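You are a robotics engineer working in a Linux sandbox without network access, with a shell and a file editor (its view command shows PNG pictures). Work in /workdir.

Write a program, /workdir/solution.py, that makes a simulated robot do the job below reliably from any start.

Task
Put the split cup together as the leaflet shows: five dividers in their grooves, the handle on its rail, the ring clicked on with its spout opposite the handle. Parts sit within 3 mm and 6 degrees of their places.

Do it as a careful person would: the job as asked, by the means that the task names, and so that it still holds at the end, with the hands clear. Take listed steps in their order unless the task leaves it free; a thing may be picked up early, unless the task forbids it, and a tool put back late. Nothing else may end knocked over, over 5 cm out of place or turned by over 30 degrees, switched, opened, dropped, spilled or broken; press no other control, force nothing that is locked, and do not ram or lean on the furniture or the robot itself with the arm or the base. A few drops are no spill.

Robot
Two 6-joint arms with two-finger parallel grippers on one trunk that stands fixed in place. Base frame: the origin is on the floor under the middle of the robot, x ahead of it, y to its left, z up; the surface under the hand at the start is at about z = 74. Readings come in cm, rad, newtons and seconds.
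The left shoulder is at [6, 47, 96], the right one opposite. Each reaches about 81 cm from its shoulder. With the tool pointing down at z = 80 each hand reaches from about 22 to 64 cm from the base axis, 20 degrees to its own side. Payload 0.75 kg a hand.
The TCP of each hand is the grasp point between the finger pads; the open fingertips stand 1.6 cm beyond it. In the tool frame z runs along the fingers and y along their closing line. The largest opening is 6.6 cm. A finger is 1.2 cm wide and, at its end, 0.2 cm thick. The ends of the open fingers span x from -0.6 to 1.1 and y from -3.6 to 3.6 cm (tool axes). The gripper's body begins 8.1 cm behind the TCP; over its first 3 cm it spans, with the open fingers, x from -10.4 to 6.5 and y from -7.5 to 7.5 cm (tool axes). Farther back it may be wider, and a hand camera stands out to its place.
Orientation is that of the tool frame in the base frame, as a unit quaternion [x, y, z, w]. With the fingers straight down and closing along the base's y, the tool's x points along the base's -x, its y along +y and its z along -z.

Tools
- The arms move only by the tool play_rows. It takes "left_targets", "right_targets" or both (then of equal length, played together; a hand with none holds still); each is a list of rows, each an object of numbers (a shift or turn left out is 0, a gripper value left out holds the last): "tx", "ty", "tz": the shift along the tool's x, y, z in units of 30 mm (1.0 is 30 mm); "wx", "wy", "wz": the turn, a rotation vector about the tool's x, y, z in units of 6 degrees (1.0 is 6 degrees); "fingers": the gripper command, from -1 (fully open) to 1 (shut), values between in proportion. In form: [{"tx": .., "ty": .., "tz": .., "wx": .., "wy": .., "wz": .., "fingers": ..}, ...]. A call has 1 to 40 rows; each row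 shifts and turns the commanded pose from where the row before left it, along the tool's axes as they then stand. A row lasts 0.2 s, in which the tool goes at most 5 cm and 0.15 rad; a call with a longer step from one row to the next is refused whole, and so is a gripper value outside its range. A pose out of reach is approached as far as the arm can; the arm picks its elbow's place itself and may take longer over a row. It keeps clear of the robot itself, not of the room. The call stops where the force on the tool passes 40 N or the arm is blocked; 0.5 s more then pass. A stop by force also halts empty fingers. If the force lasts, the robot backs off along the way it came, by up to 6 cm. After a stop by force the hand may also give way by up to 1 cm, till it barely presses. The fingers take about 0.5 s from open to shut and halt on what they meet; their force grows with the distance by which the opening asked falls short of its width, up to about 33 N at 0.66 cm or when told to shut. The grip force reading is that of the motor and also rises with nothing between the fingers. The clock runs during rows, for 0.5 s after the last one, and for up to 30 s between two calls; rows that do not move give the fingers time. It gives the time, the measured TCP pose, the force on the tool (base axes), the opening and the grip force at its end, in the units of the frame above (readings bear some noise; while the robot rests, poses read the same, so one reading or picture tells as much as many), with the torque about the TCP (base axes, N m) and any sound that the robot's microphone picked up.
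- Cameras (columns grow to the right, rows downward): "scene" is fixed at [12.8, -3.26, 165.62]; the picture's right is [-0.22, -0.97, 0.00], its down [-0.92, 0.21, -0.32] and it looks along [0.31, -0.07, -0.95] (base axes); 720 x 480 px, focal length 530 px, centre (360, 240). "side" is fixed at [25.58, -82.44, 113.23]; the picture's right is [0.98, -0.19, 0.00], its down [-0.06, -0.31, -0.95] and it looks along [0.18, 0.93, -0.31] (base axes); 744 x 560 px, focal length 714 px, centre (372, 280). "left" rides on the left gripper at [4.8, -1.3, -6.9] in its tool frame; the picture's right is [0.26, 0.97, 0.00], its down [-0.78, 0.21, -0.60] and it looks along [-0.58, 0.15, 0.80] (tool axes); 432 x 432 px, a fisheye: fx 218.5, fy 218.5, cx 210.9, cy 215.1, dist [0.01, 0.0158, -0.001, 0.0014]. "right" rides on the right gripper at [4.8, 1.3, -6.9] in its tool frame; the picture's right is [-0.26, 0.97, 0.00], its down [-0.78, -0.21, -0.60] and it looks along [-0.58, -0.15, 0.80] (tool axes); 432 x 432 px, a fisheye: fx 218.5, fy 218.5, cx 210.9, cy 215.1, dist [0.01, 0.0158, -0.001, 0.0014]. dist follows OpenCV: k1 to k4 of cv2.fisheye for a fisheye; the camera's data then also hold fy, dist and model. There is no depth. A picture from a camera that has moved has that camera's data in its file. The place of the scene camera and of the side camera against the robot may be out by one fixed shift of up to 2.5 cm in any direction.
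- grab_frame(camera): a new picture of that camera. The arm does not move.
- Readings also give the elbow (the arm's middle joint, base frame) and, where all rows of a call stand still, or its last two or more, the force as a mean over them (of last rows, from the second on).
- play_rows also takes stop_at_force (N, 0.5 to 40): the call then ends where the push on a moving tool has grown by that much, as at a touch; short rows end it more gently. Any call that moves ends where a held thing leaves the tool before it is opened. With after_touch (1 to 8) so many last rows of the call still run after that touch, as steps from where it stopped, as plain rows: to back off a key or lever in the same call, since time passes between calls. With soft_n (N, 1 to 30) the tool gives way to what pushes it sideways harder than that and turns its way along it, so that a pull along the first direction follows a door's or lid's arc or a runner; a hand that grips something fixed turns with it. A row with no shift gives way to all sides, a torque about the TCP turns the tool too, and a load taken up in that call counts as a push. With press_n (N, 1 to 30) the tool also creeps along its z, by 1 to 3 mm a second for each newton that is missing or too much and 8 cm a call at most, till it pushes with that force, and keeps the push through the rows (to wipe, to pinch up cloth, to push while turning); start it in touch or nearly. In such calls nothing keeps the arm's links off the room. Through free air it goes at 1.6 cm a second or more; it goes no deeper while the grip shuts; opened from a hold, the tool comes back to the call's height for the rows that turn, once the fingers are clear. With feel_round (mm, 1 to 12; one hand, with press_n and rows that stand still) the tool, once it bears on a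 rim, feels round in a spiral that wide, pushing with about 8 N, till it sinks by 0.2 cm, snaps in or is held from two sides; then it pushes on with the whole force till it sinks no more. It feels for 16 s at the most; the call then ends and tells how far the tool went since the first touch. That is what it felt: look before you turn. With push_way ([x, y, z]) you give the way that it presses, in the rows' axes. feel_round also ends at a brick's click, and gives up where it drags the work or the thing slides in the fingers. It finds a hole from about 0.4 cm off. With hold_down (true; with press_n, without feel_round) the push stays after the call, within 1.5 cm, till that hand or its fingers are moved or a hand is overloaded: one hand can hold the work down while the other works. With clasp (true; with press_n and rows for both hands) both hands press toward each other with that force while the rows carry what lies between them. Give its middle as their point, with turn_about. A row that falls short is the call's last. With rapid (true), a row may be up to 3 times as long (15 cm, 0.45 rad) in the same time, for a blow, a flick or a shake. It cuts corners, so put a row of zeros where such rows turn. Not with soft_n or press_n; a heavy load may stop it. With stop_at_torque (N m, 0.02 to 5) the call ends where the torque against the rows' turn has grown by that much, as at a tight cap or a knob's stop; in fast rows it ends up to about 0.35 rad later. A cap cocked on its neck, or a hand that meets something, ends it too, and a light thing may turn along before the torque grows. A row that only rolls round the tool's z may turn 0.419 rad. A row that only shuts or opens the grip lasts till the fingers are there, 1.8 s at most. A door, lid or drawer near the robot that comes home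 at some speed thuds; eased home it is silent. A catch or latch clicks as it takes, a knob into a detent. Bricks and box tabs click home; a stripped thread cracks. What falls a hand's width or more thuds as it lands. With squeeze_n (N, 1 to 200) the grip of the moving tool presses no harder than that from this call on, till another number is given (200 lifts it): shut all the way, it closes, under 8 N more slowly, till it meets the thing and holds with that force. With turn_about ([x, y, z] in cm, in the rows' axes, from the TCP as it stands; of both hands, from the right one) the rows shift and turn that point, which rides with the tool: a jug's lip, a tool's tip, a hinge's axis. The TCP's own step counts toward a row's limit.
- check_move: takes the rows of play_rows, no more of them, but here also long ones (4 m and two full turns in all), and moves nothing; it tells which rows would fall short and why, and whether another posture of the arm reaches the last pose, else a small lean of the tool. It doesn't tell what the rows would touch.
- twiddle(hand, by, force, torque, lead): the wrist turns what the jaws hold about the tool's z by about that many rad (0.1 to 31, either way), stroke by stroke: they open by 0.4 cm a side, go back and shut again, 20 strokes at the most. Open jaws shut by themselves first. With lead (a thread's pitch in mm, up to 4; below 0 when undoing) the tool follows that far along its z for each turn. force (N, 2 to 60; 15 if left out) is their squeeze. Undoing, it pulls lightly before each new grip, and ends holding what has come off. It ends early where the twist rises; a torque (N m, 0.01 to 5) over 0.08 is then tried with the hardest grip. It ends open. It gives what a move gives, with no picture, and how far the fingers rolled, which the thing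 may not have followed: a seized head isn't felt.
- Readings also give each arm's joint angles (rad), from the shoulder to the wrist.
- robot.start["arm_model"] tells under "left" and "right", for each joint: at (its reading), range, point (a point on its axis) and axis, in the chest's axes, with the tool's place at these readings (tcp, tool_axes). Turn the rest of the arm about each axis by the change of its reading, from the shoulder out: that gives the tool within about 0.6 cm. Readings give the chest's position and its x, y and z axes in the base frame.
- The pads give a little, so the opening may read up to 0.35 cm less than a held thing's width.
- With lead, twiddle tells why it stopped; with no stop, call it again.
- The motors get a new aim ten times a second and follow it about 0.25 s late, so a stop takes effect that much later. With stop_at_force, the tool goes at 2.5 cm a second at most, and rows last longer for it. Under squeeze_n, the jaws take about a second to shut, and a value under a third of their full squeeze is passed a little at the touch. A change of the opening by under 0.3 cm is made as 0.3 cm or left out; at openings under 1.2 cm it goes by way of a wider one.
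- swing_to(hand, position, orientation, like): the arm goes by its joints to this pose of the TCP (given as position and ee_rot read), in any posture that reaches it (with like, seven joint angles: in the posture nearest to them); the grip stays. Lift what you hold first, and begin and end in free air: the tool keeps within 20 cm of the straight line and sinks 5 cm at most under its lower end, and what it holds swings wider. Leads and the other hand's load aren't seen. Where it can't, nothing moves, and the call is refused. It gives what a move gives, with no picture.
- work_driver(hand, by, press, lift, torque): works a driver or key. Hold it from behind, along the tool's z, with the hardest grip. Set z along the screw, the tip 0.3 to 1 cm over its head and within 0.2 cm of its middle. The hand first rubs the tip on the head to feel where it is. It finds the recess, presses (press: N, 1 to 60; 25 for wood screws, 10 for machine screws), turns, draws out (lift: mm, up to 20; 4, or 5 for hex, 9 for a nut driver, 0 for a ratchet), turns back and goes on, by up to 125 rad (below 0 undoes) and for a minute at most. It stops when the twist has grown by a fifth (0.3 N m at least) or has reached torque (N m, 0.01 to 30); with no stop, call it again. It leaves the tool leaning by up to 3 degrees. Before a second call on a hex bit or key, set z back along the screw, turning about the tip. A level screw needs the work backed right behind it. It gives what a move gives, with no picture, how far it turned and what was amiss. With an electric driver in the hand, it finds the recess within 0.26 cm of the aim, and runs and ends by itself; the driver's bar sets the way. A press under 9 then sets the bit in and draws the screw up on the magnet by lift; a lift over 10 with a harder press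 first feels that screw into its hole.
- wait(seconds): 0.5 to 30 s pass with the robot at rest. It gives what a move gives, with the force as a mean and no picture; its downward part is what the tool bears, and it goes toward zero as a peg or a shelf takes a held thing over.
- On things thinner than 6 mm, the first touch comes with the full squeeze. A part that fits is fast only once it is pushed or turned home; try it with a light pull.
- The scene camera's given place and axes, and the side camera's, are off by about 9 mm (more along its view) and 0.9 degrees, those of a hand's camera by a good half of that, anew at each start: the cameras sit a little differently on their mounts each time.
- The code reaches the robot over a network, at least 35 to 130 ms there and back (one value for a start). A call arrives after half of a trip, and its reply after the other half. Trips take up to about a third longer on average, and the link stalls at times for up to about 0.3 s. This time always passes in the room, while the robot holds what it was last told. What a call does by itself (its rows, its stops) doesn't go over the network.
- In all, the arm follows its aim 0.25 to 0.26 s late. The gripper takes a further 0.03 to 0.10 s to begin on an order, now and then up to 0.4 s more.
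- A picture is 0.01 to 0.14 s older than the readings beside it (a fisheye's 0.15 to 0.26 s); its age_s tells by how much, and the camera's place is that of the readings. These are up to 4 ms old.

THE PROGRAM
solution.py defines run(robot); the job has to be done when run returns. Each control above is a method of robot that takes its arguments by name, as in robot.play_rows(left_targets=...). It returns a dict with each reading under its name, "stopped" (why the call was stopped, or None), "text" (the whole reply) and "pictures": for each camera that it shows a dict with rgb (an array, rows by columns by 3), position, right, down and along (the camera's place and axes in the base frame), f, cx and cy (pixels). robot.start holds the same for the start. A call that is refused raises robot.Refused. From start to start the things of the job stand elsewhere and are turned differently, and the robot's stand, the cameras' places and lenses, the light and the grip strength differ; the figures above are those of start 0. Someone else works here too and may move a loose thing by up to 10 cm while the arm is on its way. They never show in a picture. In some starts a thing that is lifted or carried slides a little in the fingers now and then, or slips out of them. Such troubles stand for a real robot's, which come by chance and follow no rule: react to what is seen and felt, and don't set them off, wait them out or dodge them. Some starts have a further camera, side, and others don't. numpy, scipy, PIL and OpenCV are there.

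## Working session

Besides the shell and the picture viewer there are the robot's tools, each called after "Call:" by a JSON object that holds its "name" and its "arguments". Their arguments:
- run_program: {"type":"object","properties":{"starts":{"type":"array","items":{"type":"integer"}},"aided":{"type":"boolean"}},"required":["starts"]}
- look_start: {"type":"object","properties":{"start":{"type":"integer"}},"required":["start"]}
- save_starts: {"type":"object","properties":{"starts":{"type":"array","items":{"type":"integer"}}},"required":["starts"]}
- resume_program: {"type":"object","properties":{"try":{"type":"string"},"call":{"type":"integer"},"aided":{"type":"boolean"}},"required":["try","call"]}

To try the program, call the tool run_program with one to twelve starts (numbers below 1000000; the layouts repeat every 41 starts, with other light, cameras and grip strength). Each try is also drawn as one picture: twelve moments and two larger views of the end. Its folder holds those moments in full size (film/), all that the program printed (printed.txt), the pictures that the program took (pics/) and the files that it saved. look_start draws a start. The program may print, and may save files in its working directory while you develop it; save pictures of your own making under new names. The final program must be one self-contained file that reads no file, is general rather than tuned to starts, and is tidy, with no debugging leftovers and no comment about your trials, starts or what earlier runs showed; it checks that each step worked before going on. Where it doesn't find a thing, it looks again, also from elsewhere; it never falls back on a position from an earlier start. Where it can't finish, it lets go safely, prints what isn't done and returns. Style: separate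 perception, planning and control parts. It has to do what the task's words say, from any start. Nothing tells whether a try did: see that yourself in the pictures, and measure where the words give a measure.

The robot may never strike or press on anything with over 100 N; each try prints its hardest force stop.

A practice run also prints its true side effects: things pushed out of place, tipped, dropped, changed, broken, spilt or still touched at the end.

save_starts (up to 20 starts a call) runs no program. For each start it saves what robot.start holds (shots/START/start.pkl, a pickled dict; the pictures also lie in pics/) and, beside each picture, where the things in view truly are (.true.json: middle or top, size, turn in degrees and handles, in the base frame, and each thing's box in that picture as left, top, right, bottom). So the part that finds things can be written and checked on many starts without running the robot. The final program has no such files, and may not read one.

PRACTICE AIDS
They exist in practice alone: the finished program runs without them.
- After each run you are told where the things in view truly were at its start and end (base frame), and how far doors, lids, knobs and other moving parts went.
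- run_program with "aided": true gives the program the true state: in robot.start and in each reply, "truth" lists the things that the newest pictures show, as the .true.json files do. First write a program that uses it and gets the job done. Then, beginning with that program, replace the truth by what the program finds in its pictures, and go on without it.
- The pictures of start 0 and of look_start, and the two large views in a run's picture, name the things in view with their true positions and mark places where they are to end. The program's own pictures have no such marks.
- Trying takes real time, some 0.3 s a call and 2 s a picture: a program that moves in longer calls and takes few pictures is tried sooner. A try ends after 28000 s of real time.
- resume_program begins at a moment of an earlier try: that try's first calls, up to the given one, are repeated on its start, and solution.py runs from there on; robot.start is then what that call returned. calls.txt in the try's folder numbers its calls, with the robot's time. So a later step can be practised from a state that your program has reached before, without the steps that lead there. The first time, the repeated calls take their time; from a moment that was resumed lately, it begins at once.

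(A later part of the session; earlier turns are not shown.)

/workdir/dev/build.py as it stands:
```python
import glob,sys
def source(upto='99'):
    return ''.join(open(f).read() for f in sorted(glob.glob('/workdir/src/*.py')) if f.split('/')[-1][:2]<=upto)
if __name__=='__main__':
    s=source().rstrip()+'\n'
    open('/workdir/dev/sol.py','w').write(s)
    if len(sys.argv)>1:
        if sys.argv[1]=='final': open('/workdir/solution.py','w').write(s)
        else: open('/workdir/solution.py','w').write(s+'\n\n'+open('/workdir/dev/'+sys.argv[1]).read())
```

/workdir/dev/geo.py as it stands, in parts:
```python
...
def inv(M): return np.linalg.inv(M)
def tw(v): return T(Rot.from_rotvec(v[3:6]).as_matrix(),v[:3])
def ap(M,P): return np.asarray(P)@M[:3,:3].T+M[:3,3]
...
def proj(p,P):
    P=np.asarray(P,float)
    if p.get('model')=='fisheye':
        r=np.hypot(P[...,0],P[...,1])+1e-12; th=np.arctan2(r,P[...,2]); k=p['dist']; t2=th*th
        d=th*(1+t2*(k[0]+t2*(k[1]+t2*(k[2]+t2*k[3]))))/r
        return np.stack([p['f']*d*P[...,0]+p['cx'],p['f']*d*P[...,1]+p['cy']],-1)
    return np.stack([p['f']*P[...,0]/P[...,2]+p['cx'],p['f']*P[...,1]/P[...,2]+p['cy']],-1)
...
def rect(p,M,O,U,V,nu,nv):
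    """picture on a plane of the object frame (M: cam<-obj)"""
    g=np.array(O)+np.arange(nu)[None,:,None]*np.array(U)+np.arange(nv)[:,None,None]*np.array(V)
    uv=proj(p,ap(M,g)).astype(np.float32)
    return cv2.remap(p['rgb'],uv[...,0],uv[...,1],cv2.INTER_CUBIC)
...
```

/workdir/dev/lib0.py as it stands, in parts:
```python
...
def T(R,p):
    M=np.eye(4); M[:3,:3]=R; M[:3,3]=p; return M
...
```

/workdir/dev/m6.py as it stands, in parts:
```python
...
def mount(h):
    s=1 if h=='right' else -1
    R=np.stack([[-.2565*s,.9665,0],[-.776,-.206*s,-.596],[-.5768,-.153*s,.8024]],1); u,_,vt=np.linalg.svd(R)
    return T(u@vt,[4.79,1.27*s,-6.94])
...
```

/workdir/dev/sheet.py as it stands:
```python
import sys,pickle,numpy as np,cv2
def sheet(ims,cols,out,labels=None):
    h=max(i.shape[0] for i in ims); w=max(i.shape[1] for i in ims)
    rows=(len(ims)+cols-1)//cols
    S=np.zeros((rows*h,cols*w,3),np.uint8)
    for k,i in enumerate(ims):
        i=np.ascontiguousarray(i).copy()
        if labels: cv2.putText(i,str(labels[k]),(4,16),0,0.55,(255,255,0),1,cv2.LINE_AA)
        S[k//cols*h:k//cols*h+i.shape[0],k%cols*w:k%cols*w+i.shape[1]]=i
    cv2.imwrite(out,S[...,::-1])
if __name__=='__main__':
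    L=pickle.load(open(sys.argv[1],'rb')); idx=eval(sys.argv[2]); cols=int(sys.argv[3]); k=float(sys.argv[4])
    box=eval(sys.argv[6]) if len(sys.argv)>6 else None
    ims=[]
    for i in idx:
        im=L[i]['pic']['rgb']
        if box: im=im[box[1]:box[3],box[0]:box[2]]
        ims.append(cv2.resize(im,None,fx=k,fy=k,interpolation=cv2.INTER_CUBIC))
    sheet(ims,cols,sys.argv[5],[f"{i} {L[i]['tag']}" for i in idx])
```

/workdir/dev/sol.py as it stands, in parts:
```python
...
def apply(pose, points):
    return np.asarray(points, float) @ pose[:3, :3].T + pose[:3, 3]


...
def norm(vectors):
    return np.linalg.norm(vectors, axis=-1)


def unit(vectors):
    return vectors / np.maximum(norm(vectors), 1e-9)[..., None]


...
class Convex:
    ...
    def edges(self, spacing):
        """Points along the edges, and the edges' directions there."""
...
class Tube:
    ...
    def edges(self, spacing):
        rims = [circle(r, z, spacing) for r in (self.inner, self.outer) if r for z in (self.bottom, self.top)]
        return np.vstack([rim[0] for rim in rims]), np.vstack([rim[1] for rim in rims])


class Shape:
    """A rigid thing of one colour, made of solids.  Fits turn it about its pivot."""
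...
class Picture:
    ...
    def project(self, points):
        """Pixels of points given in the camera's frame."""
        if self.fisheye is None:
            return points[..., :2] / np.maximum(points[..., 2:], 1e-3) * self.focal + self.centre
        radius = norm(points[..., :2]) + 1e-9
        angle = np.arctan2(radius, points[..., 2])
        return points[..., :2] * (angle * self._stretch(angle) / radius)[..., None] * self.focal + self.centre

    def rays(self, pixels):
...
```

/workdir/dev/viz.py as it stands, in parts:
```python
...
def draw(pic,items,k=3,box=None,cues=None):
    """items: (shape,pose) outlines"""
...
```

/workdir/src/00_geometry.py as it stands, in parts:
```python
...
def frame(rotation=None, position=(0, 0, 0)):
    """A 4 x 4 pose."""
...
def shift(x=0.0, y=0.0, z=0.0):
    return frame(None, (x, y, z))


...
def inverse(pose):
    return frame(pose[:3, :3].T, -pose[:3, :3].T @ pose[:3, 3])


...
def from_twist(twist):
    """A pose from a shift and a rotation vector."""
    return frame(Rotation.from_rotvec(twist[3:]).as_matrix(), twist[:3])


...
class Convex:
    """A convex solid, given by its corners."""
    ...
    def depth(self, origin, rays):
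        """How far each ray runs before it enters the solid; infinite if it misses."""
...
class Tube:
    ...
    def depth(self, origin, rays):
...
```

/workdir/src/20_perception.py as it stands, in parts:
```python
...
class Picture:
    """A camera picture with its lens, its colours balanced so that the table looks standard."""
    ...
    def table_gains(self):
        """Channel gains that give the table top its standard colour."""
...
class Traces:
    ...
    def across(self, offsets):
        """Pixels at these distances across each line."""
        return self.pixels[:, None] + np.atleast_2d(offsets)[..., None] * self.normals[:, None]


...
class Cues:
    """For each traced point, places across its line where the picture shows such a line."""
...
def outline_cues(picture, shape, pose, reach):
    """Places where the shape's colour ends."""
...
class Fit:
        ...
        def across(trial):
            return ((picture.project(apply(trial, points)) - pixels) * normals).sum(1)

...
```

View /workdir/view/a.png

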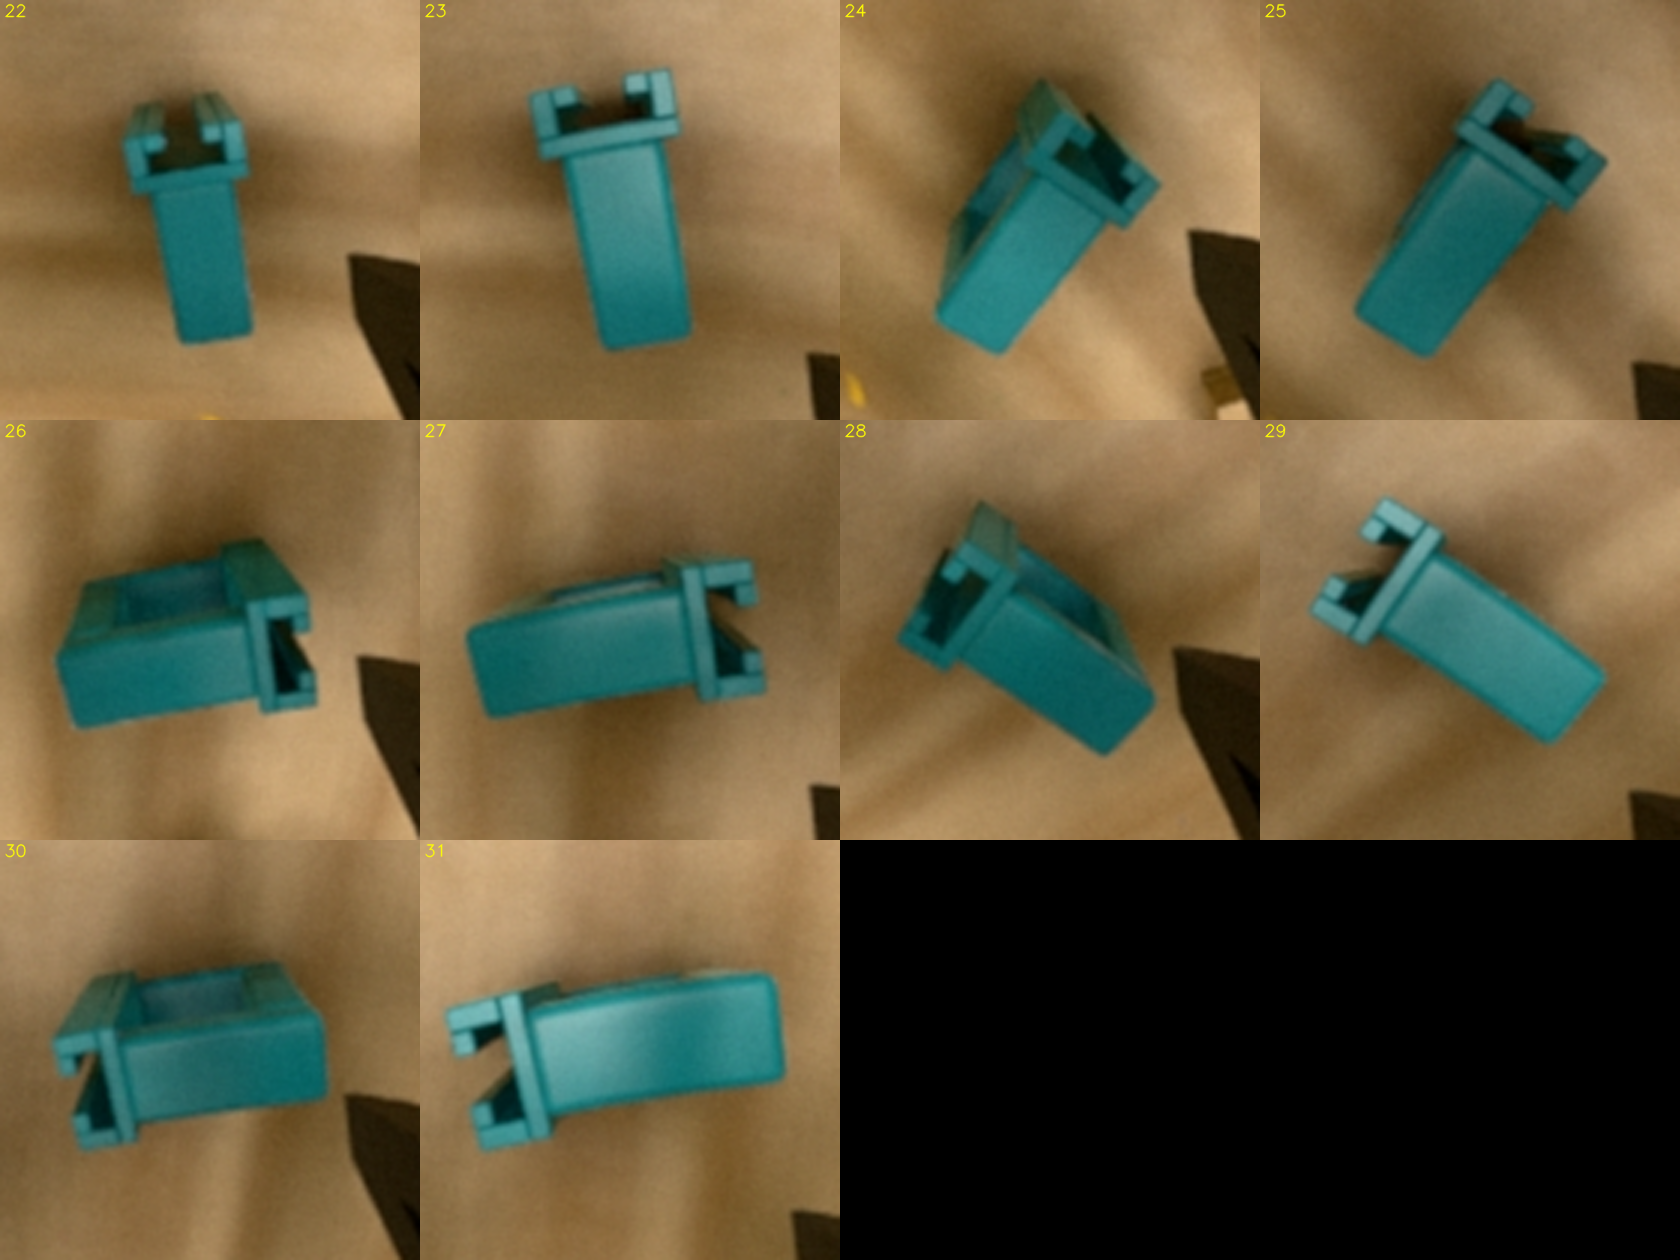

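View /workdir/view/b.png

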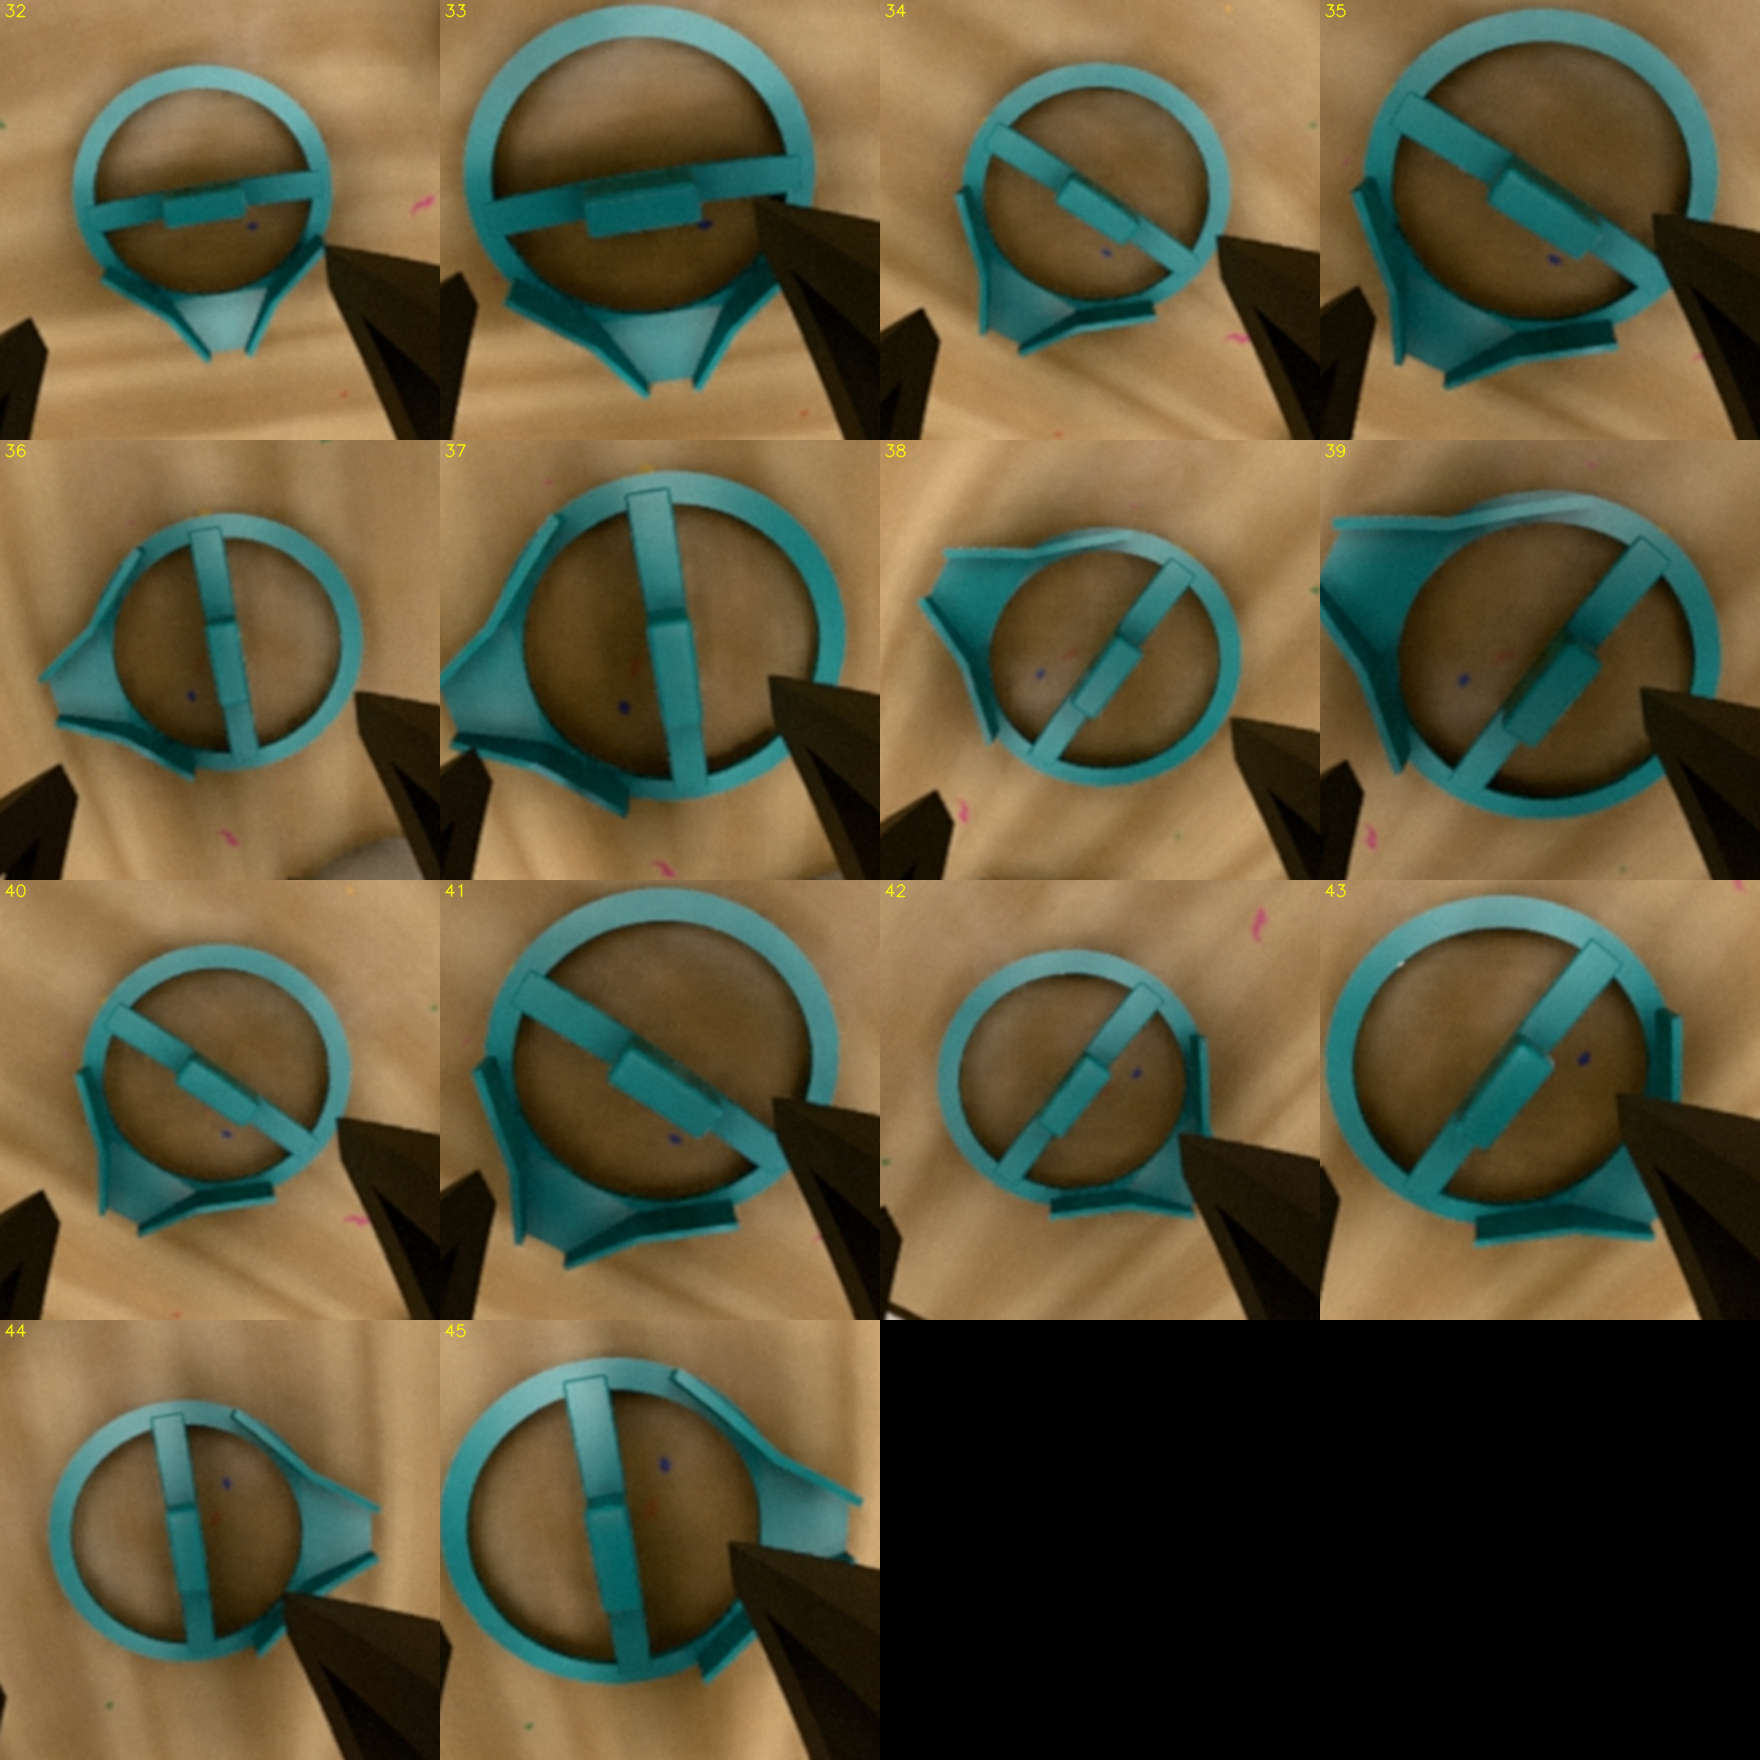

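```bash
cd /workdir/dev; python3 build.py; cat > refine.py <<'E'
"""fit shape parameters + per-view poses to outline cues"""
import numpy as np, sol, scipy.sparse as sp
from scipy.spatial import cKDTree
from sol import *
def recipe(shape):
    """function giving the shape's edge points for another instance with the same structure"""
    rec=[]
    for k,s in enumerate(shape.solids):
        P,_=s.edges(shape._sp)
        if isinstance(s,Tube):
            isin=np.abs(np.hypot(P[:,0],P[:,1])-s.inner)<1e-6; top=np.abs(P[:,2]-s.top)<1e-6; U=unit(P*[1,1,0])
            rec.append(lambda t,isin=isin,top=top,U=U: U*np.where(isin,t.inner,t.outer)[:,None]+np.where(top,t.top,t.bottom)[:,None]*Z)
        else:
            C=s.corners; W=np.zeros((len(P),len(C))); best=np.full(len(P),1e9)
            for i in range(len(C)):
                for j in range(i):
                    d=C[j]-C[i]; t=((P-C[i])@d/max(d@d,1e-12)).clip(0,1); e=norm(C[i]+t[:,None]*d-P); m=e<best-1e-9
                    W[m]=0; W[m,i]=1-t[m]; W[m,j]=t[m]; best[m]=e[m]
            rec.append(lambda t,W=W: W@t.corners)
    return lambda solids: np.vstack([r(s) for r,s in zip(rec,solids)])
def refine(build,colour,par,sig,views,poses,nuis,nsig,reaches=(6,4,3,2,2,2),sp_=0.15,cues=outline_cues,pre=None,verbose=True):
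    """build(par dict)->solids; views: Pictures; poses(nuis)-> list over views of list of poses"""
    keys=[k for k in par if sig.get(k,0)>0]; p0=np.array([par[k] for k in keys]); ps=np.array([sig[k] for k in keys]); p=p0.copy(); n=nuis.copy(); n0=np.zeros_like(n)
    mk=lambda p: {**par,**dict(zip(keys,p))}
    for reach in reaches:
        shape=Shape(colour,build(mk(p)),spacing=sp_); shape._sp=sp_; pts=recipe(shape); tree=cKDTree(shape.points)
        PS=poses(n); obs=[]
        for vi,(pic,pl) in enumerate(zip(views,PS)):
            if pre: pre(vi,pic,shape,pl)
            for k,pose in enumerate(pl):
                for c in cues(pic,shape,pose,reach):
                    rating=c.scores*np.exp(-.25*(c.offsets/(reach*.5))**2); b=rating.argmax(1); r=np.arange(len(b)); ok=c.scores[r,b]>.25
                    obs.append((vi,k,tree.query(c.lines.points[ok])[1],(c.lines.pixels+c.offsets[r,b][:,None]*c.lines.normals)[ok],c.lines.normals[ok]))
        def res(P,PS): return np.concatenate([((views[vi].project(apply(PS[vi][k],P[ix]))-t)*nn).sum(1) for vi,k,ix,t,nn in obs])
        for it in range(3):
            P=pts(build(mk(p))); PS=poses(n); r=res(P,PS); J=[]
            for i in range(len(p)): q=p.copy(); q[i]+=1e-4; J.append((res(pts(build(mk(q))),PS)-r)/1e-4)
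            for i in range(len(n)): q=n.copy(); q[i]+=1e-5; J.append((res(P,poses(q))-r)/1e-5)
            J=np.array(J).T; s=max(.4,reach/4); w=1/(1+(r/s)**2)/(2*s)**2
            H=J.T@(J*w[:,None])+np.diag(np.r_[ps,nsig]**-2.); g=J.T@(w*r)+np.r_[p-p0,n-n0]/np.r_[ps,nsig]**2
            d=-np.linalg.solve(H,g); p+=d[:len(p)]; n+=d[len(p):]
        if verbose: print(reach,len(r),'med',np.median(abs(r)).round(3),'<1',np.mean(abs(r)<1).round(3))
    sd=np.sqrt(np.diag(np.linalg.inv(H)))[:len(p)]
    if verbose: print(', '.join(f'{k}={v:.3f}±{s:.3f}' for k,v,s in zip(keys,p,sd)))
    return mk(p),n,Shape(colour,build(mk(p)),spacing=sp_)
E
cat > f1.py <<'E'
from refine import *; from m6 import mount; import pickle,viz,sheet
L=pickle.load(open('../runs/005_start0/log.pkl','rb'))
for i in list(range(7))+list(range(19,26)): print(i,L[i]['tag'],L[i]['r']['left_finger_gap'],L[i]['r']['right_finger_gap'])
from geo import rays
M=mount('right')
def onplane(p,uv,y):
    d=rays(p,np.array(uv)/1.3)@M[:3,:3].T; o=M[:3,3]; return (o+d*((y-o[1])/d[...,1:2])).round(2)
p=L[19]['pic']
print(onplane(p,[(160,250),(172,270),(137,490),(125,320),(80,465)],-3.3))
print(onplane(p,[(353,202),(356,228),(450,465)],3.3))
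E
python3 f1.py
```

```text
0 Lf-1 6.6 6.6
1 Lf-0.5 5.0 6.6
2 Lf0 3.3 6.6
3 Lf0.5 1.7 6.6
4 Lf1 0.0 6.6
5 Lf0 3.3 6.6
6 Lf-1 6.6 6.6
19 Rf-1 6.6 6.6
20 Rf-0.5 6.6 5.0
21 Rf0 6.6 3.3
22 Rf0.5 6.6 1.6
23 Rf1 6.6 0.0
24 Rf0 6.6 3.3
25 Rf-1 6.6 6.6
[[ 1.57 -3.3   0.39]
 [ 0.72 -3.3   0.46]
 [-0.7  -3.3  -5.96]
 [ 1.43 -3.3  -2.6 ]
 [ 1.05 -3.3  -6.02]]
[[ 0.17  3.3   3.56]
 [-1.08  3.3   3.66]
 [-1.51  3.3  -5.77]]
```

```bash
cd /workdir/dev; cat > f2.py <<'E'
from geo import *; from m6 import mount
L=pickle.load(open('../runs/005_start0/log.pkl','rb'))
obs=[('right',6.6,-1,0,160,250),('right',6.6,-1,1,172,270),('right',3.3,-1,0,206,236),('right',3.3,-1,1,213,260),('right',0,1,0,251,224),('right',6.6,1,0,353,202),('right',6.6,1,1,356,228),('right',3.3,1,0,302,212),
('left',6.6,-1,0,174,201),('left',6.6,-1,1,173,226),('left',3.3,-1,0,223,210),('left',0,1,0,273,223),('left',6.6,1,0,364,248),('left',6.6,1,1,355,270),('left',3.3,1,0,322,236),('left',3.3,1,1,312,258)]
p=L[0]['pic']
def cam(h,v): k=0 if h=='right' else 6; return mount(h)@tw(v[k:k+6])
def res(v):
    o=[]
    for h,g,s,k,u,w in obs:
        P=[v[12+2*k],s*g/2,v[13+2*k]]; o+=list(proj(p,ap(inv(cam(h,v)),P))-(np.array([u,w])+.5)/1.3+.5)
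    return np.r_[o,v[:12]/np.tile([.5,.5,.5,.01,.01,.01],2)]
o=least_squares(res,np.r_[np.zeros(12),.9,1.6,-.1,1.6]); v=o.x; np.set_printoptions(precision=2,suppress=True); print(v,o.fun)
pickle.dump(v,open('f2.pkl','wb'))
ims=[]
for i,h,y in ((19,'right',-3.3),(0,'left',3.3),(19,'right',3.3),(2,'left',1.65)):
    im=rect(L[i]['pic'],inv(cam(h,v)),[5,y,2],[0,0,-1/70],[-1/70,0,0],770,490); im=(255*(im/255.)**.5).astype(np.uint8)
    for k in range(12): cv2.line(im,(70*k,0),(70*k,490),(0,160,0) if k!=2 else (255,0,0)); cv2.line(im,(0,70*k),(770,70*k),(0,160,0) if k!=5 else (255,0,0))
    ims.append(im)
sheet(ims,2,'../view/a.png')
E
python3 f2.py
```

```text
[ 0.4  -0.05  0.07  0.    0.01 -0.    0.32  0.03 -0.08  0.    0.   -0.01
  1.1   1.33  0.18  1.3 ] [ 1.24 -0.91  0.28  0.16 -1.85  0.65  0.23 -0.07 -0.01  0.34  0.07 -0.3
  0.46 -0.26 -0.13  0.32  0.35 -0.12 -1.01  0.08  0.41  0.99  0.37  0.05
  0.57 -0.25 -0.42 -0.72 -0.52 -0.41  0.25  0.3   0.81 -0.09  0.13  0.11
  0.65 -0.11  0.64  0.06 -0.16  0.14  0.04 -0.89]
```

View /workdir/view/a.png

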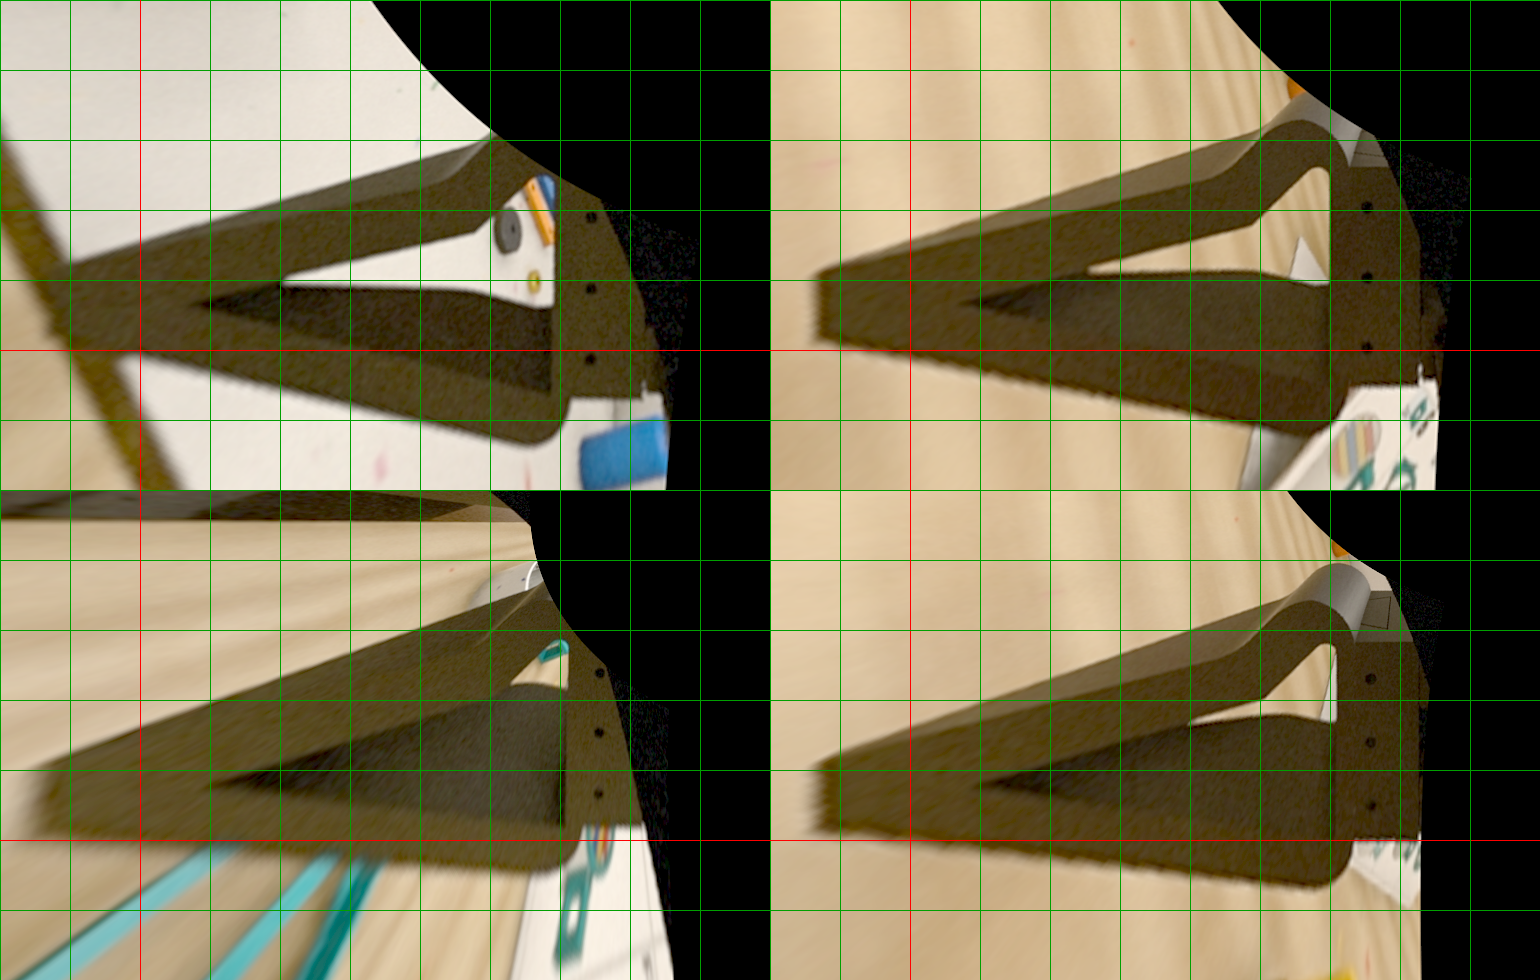

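```bash
cd /workdir/dev; cat > f3.py <<'E'
from refine import *; from m6 import mount; import pickle,viz,sheet
L=pickle.load(open('../runs/005_start0/log.pkl','rb')); v0=pickle.load(open('f2.pkl','rb'))
def build(p):
    inner=lambda z: p['y0']+p['sl']*(p['zt']-z)
    outer=lambda z: inner(z)+p['t']+p['so']*(p['zt']-z)
    prof=[(p['xa'],p['zt']),(p['xb'],p['zt']),(p['xc'],-5.7),(p['xd'],-5.7)]
    w=Convex([(x,f(z),z) for x,z in prof for f in (inner,outer)])
    a=np.linspace(0,2*np.pi,10,endpoint=False)
    pr=list(zip(p['bx']+p['br']*np.cos(a),p['bz']+p['br']*np.sin(a)))
    b=Convex([(x,y,z) for x,z in pr for y in (inner(z),inner(z)+p['bw'])])
    return [w,b]
par=dict(y0=0,sl=.05,zt=1.5,t=.1,so=.28,xa=1.1,xb=.15,xc=-1.3,xd=2.7,bx=2.4,bz=-5.4,br=.8,bw=2.2)
sig=dict(y0=.1,sl=.05,zt=.3,t=.1,so=.1,xa=.3,xb=.3,xc=.5,xd=.5,bx=.5,bz=.5,br=.3,bw=.5)
MIR=np.diag([1.,-1,1,1])
V=[];info=[]
for i in list(range(5))+list(range(19,24)):
    h='left' if i<10 else 'right'; pic=Picture(L[i]['pic'],L[i]['pose']@mount(h)); V.append(pic); info.append((h,int(h=='left'),[6.6,4.95,3.3,1.65,0][i%19]))
n0=list(v0[:12])
import sys
def fposes(M,g): return [inverse(M)@shift(0,g/2),inverse(M)@MIR@shift(0,g/2)]
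def poses(n): return [fposes(mount(h)@from_twist(n[6*k:6*k+6]),g) for h,k,g in info]
def cues(pic,shape,pose,reach):
    other=[q for q in pic.both if q is not pose][0]; pic.blockers=[]
    c=outline_cues(pic,shape,pose,reach)
    out=[]
    for x in c:
        keep=~np.isfinite(shape.depth(other,pic.rays(x.lines.across([0,3])))).any(1)
        out.append(Cues(x.lines[keep],x.offsets[keep],x.scores[keep]))
    return out
def pre(vi,pic,shape,pl): pic.both=pl
if __name__=='__main__':
    par,n,shape=refine(build,'black',par,sig,V,poses,np.array(n0),np.tile([.5,.5,.5,.01,.01,.01],2),reaches=(20,12,8,6,4,3,2,2),cues=cues,pre=pre)
    print(n.round(3)); pickle.dump((par,n),open('f3.pkl','wb'))
    ims=[]
    for k in (0,2,4,5,7,9):
        pl=poses(n)[k]; V[k].both=pl; ims.append(viz.draw(V[k],[(shape,q) for q in pl],k=2,cues=cues)[200:])
    sheet.sheet(ims,2,'../view/a.png')
E
python3 f3.py
```

```text
20 1935 med 0.45 <1 0.798
12 1981 med 0.401 <1 0.795
8 1975 med 0.401 <1 0.815
6 1955 med 0.404 <1 0.83
4 1922 med 0.384 <1 0.845
3 1916 med 0.37 <1 0.858
2 1851 med 0.34 <1 0.89
2 1835 med 0.332 <1 0.894
y0=-0.002±0.006, sl=0.099±0.002, zt=1.586±0.028, t=0.135±0.020, so=0.316±0.005, xa=1.278±0.155, xb=0.281±0.155, xc=-2.353±0.156, xd=2.727±0.156, bx=2.334±0.156, bz=-5.045±0.017, br=0.873±0.013, bw=1.801±0.012
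[ 0.397 -0.3    0.127  0.002  0.008 -0.005  0.23  -0.179  0.036  0.008
  0.014 -0.005]
```

View /workdir/view/a.png

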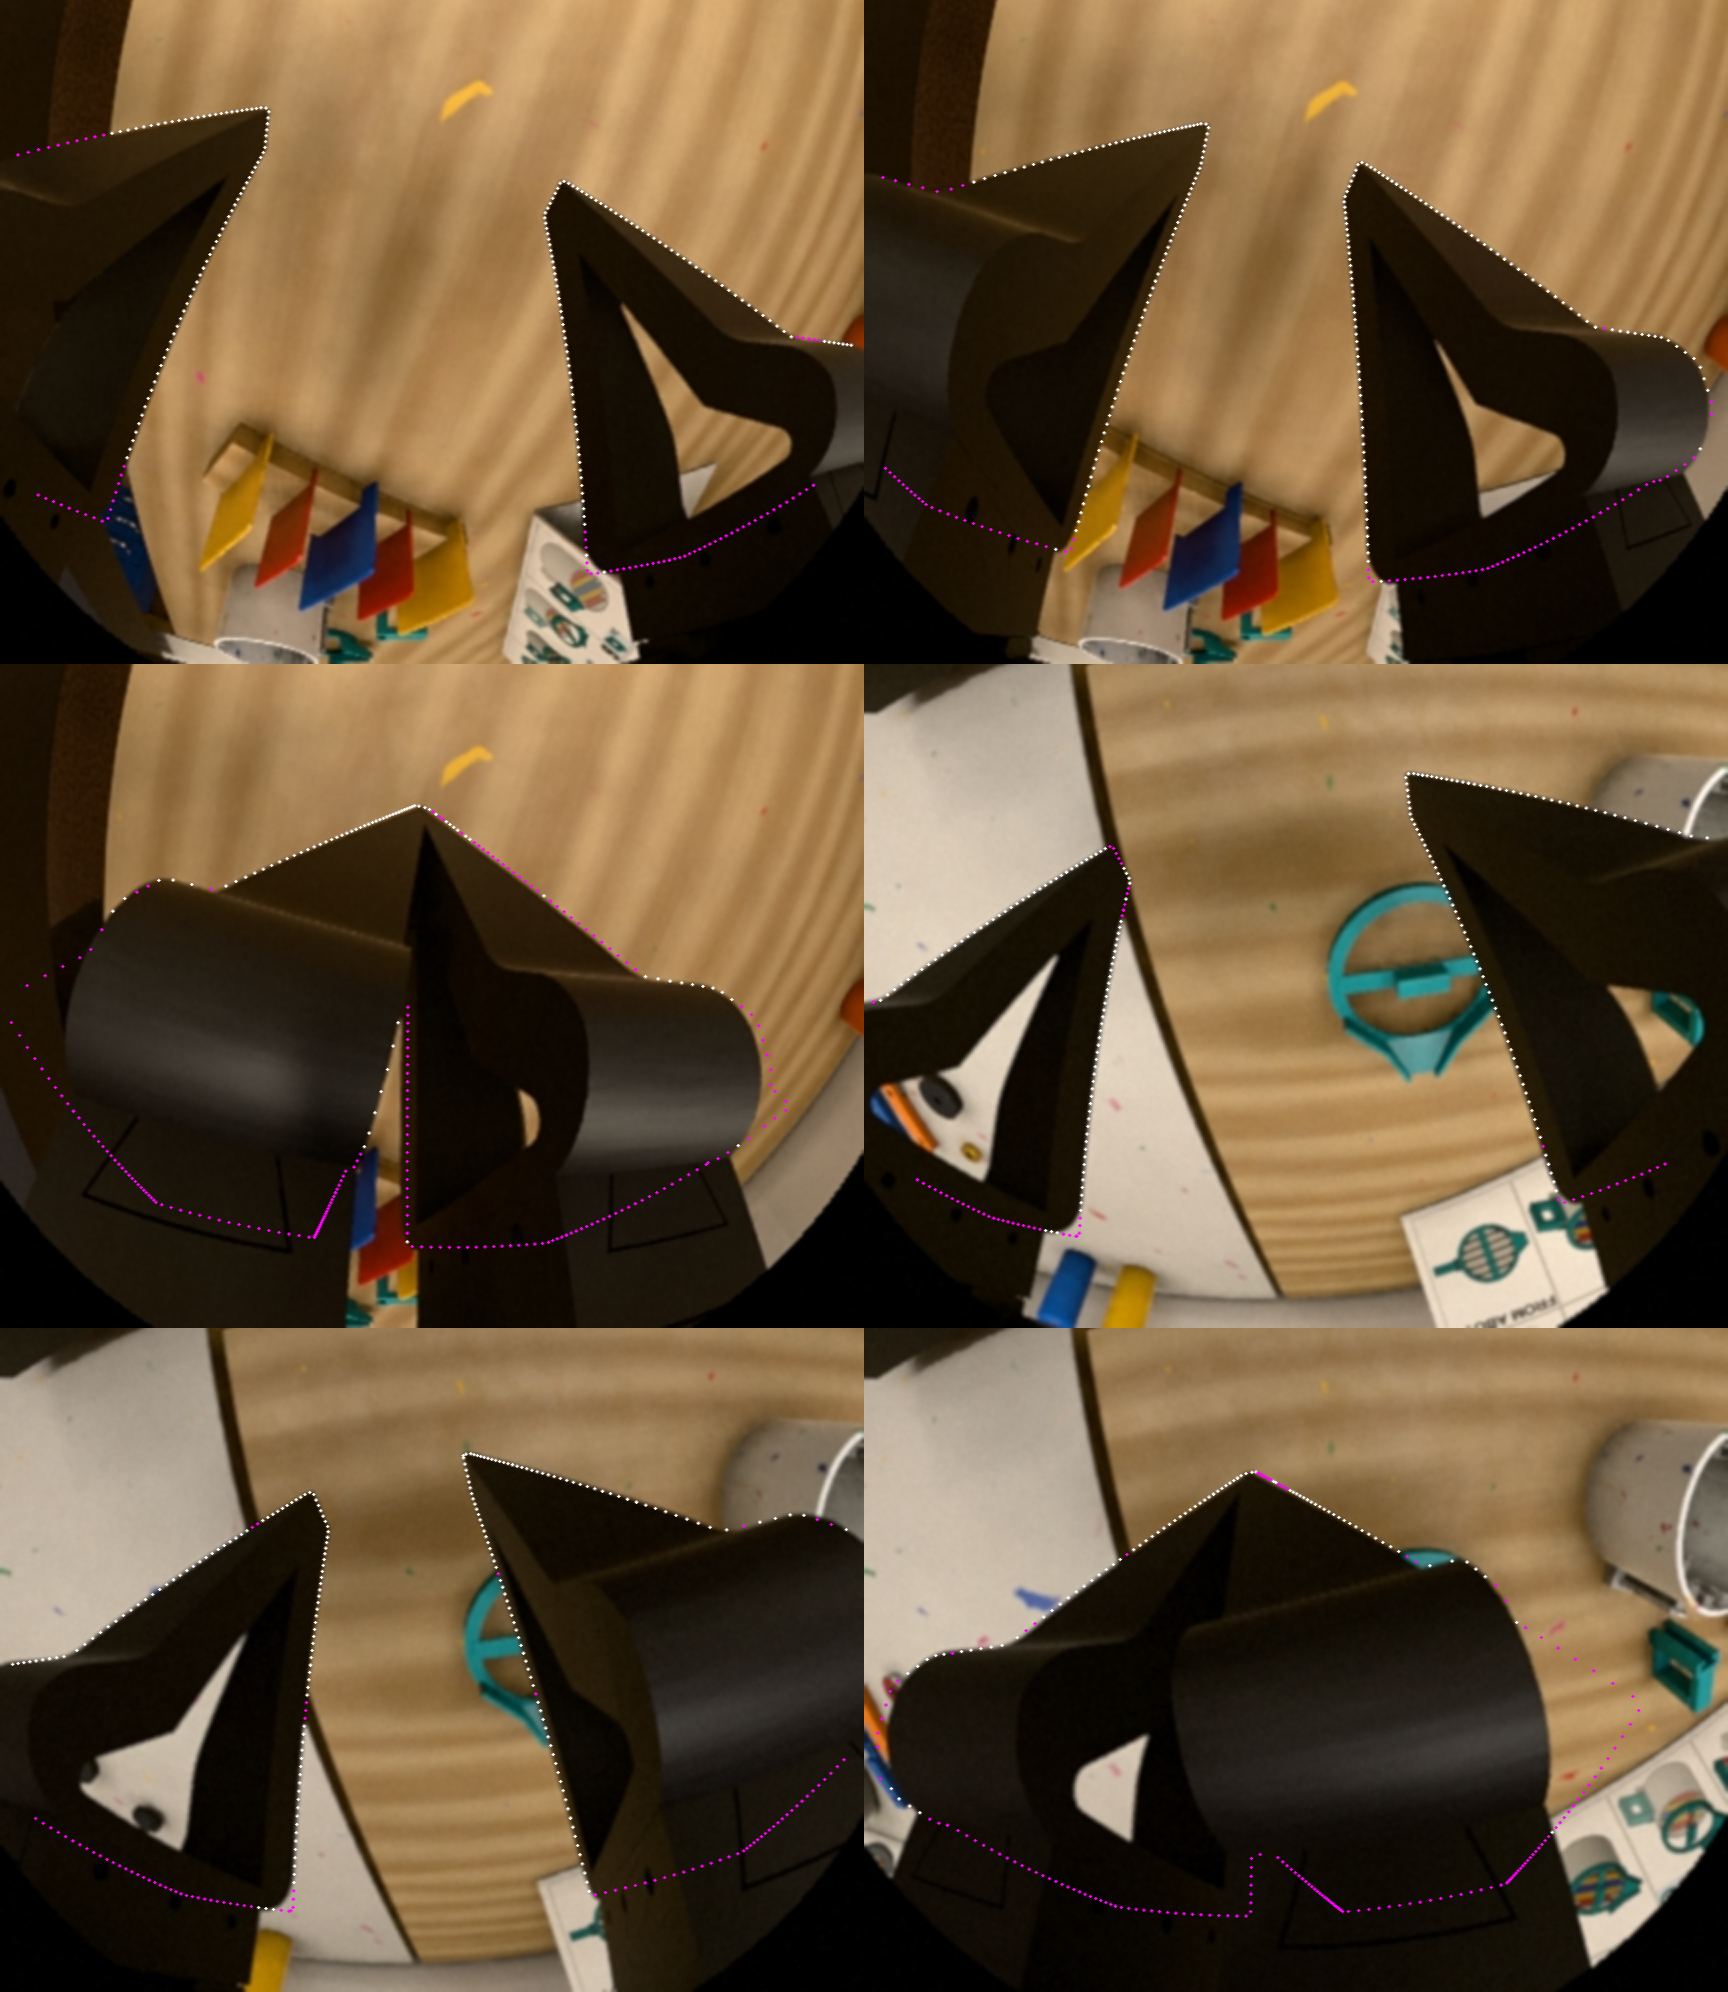

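```bash
cd /workdir/dev; cat > f4.py <<'E'
from f3 import *
par,n=pickle.load(open('f3.pkl','rb'))
S=build(par); both=[Convex(apply(shift(0,3.3),s.corners)*[1,k,1]) for s in S for k in (1,-1)]
import time
out={'left':[],'right':[]}
for st in range(40):
    s=pickle.load(open(f'../shots/{st}/start.pkl','rb'))
    for h in out:
        M=mount(h); sh=Shape('black',both,pivot=M[:3,3]); keep=sh.points[:,2]>-4.2; sh.points=sh.points[keep]; sh.tangents=sh.tangents[keep]
        pic=Picture(s['pictures'][h],frame(Rotation.from_quat(s[h+'_ee_rot']).as_matrix(),s[h+'_position'])@M); pic=Picture(s['pictures'][h],pic.pose,pic.table_gains())
        t=time.time(); f=fit(pic,sh,inverse(M),[.5,.5,.5,.012,.012,.012],reach=28); t=time.time()-t
        C=inverse(f.pose); out[h].append(np.r_[C[:3,3]-M[:3,3],np.degrees(Rotation.from_matrix(C[:3,:3]@M[:3,:3].T).as_rotvec()),f.support,f.count,t])
np.set_printoptions(precision=2,suppress=True,linewidth=150)
for h in out:
    a=np.array(out[h]); print(h,a.mean(0),a.std(0)); print(a[:12]); print(np.sort(a[:,6]))
E
python3 f4.py
```

```text
left [  0.41  -0.04  -0.11  -0.2    0.2   -0.2    0.99 104.12   0.07] [0.36 0.31 0.43 0.18 0.27 0.22 0.02 2.56 0.01]
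[[  0.23   0.24   0.1   -0.1    0.35  -0.41   1.   105.     0.08]
 [  0.1    0.27  -0.09  -0.31   0.06  -0.17   1.   105.     0.06]
 [  0.35   0.38   0.05  -0.22   0.28   0.08   0.99 103.     0.07]
 [  0.41  -0.1    0.     0.03   0.01  -0.18   0.99 105.     0.08]
 [  0.16  -0.17   0.26  -0.12   0.3   -0.17   0.98 104.     0.06]
 [  0.41   0.02   0.41  -0.5    0.42  -0.07   0.95 100.     0.07]
 [  0.49  -0.08   0.1   -0.02   0.23   0.12   0.99 106.     0.07]
 [  0.05   0.03   0.1   -0.26   0.51  -0.24   1.   105.     0.07]
 [ -0.08  -0.06  -0.    -0.23   0.37  -0.01   1.   105.     0.07]
 [  0.28   0.65   0.    -0.25  -0.08  -0.07   1.   104.     0.08]
 [  0.22  -0.4    0.07  -0.13  -0.12   0.05   1.   106.     0.06]
 [  0.89  -0.2   -0.12  -0.08   0.55  -0.55   0.99 107.     0.06]]
[0.92 0.93 0.95 0.95 0.96 0.96 0.97 0.98 0.98 0.98 0.98 0.98 0.99 0.99 0.99 0.99 0.99 0.99 0.99 0.99 0.99 0.99 0.99 0.99 0.99 0.99 1.   1.   1.
 1.   1.   1.   1.   1.   1.   1.   1.   1.   1.   1.  ]
right [  0.35   0.11  -0.07   0.03   0.21   0.07   0.95 100.47   0.07] [ 0.37  0.37  0.51  0.24  0.29  0.31  0.13 14.12  0.01]
[[  0.07   0.5    0.29   0.16  -0.17  -0.22   0.95 102.     0.07]
 [  0.39   0.27  -0.24  -0.57   0.53   0.66   1.   106.     0.07]
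 [  0.13  -0.04   0.03   0.23  -0.04  -0.22   0.99 105.     0.08]
 [  0.9    0.34  -0.82  -0.1   -0.21   0.17   1.   106.     0.08]
 [  0.65  -0.2   -0.41   0.43   0.55   0.19   1.   106.     0.07]
 [ -0.12   0.02  -0.16   0.25   0.4    0.28   0.96 100.     0.07]
 [ -0.42   0.45   0.6   -0.18   0.31   0.41   0.98 102.     0.07]
 [  0.58   0.2   -0.65  -0.45   0.34   0.23   1.   106.     0.07]
 [  0.48  -0.04   0.03  -0.    -0.02  -0.26   0.99 107.     0.06]
 [  0.47   1.03  -0.48   0.54   0.65   0.08   0.99 105.     0.07]
 [ -0.12  -0.46   0.04  -0.22   0.33  -0.08   1.   105.     0.07]
 [  0.15  -0.08  -0.61   0.08   0.54   0.05   1.   103.     0.07]]
[0.23 0.65 0.73 0.94 0.95 0.96 0.96 0.97 0.97 0.97 0.97 0.97 0.97 0.97 0.97 0.97 0.98 0.98 0.98 0.98 0.98 0.98 0.98 0.99 0.99 0.99 0.99 0.99 0.99
 1.   1.   1.   1.   1.   1.   1.   1.   1.   1.   1.  ]
```

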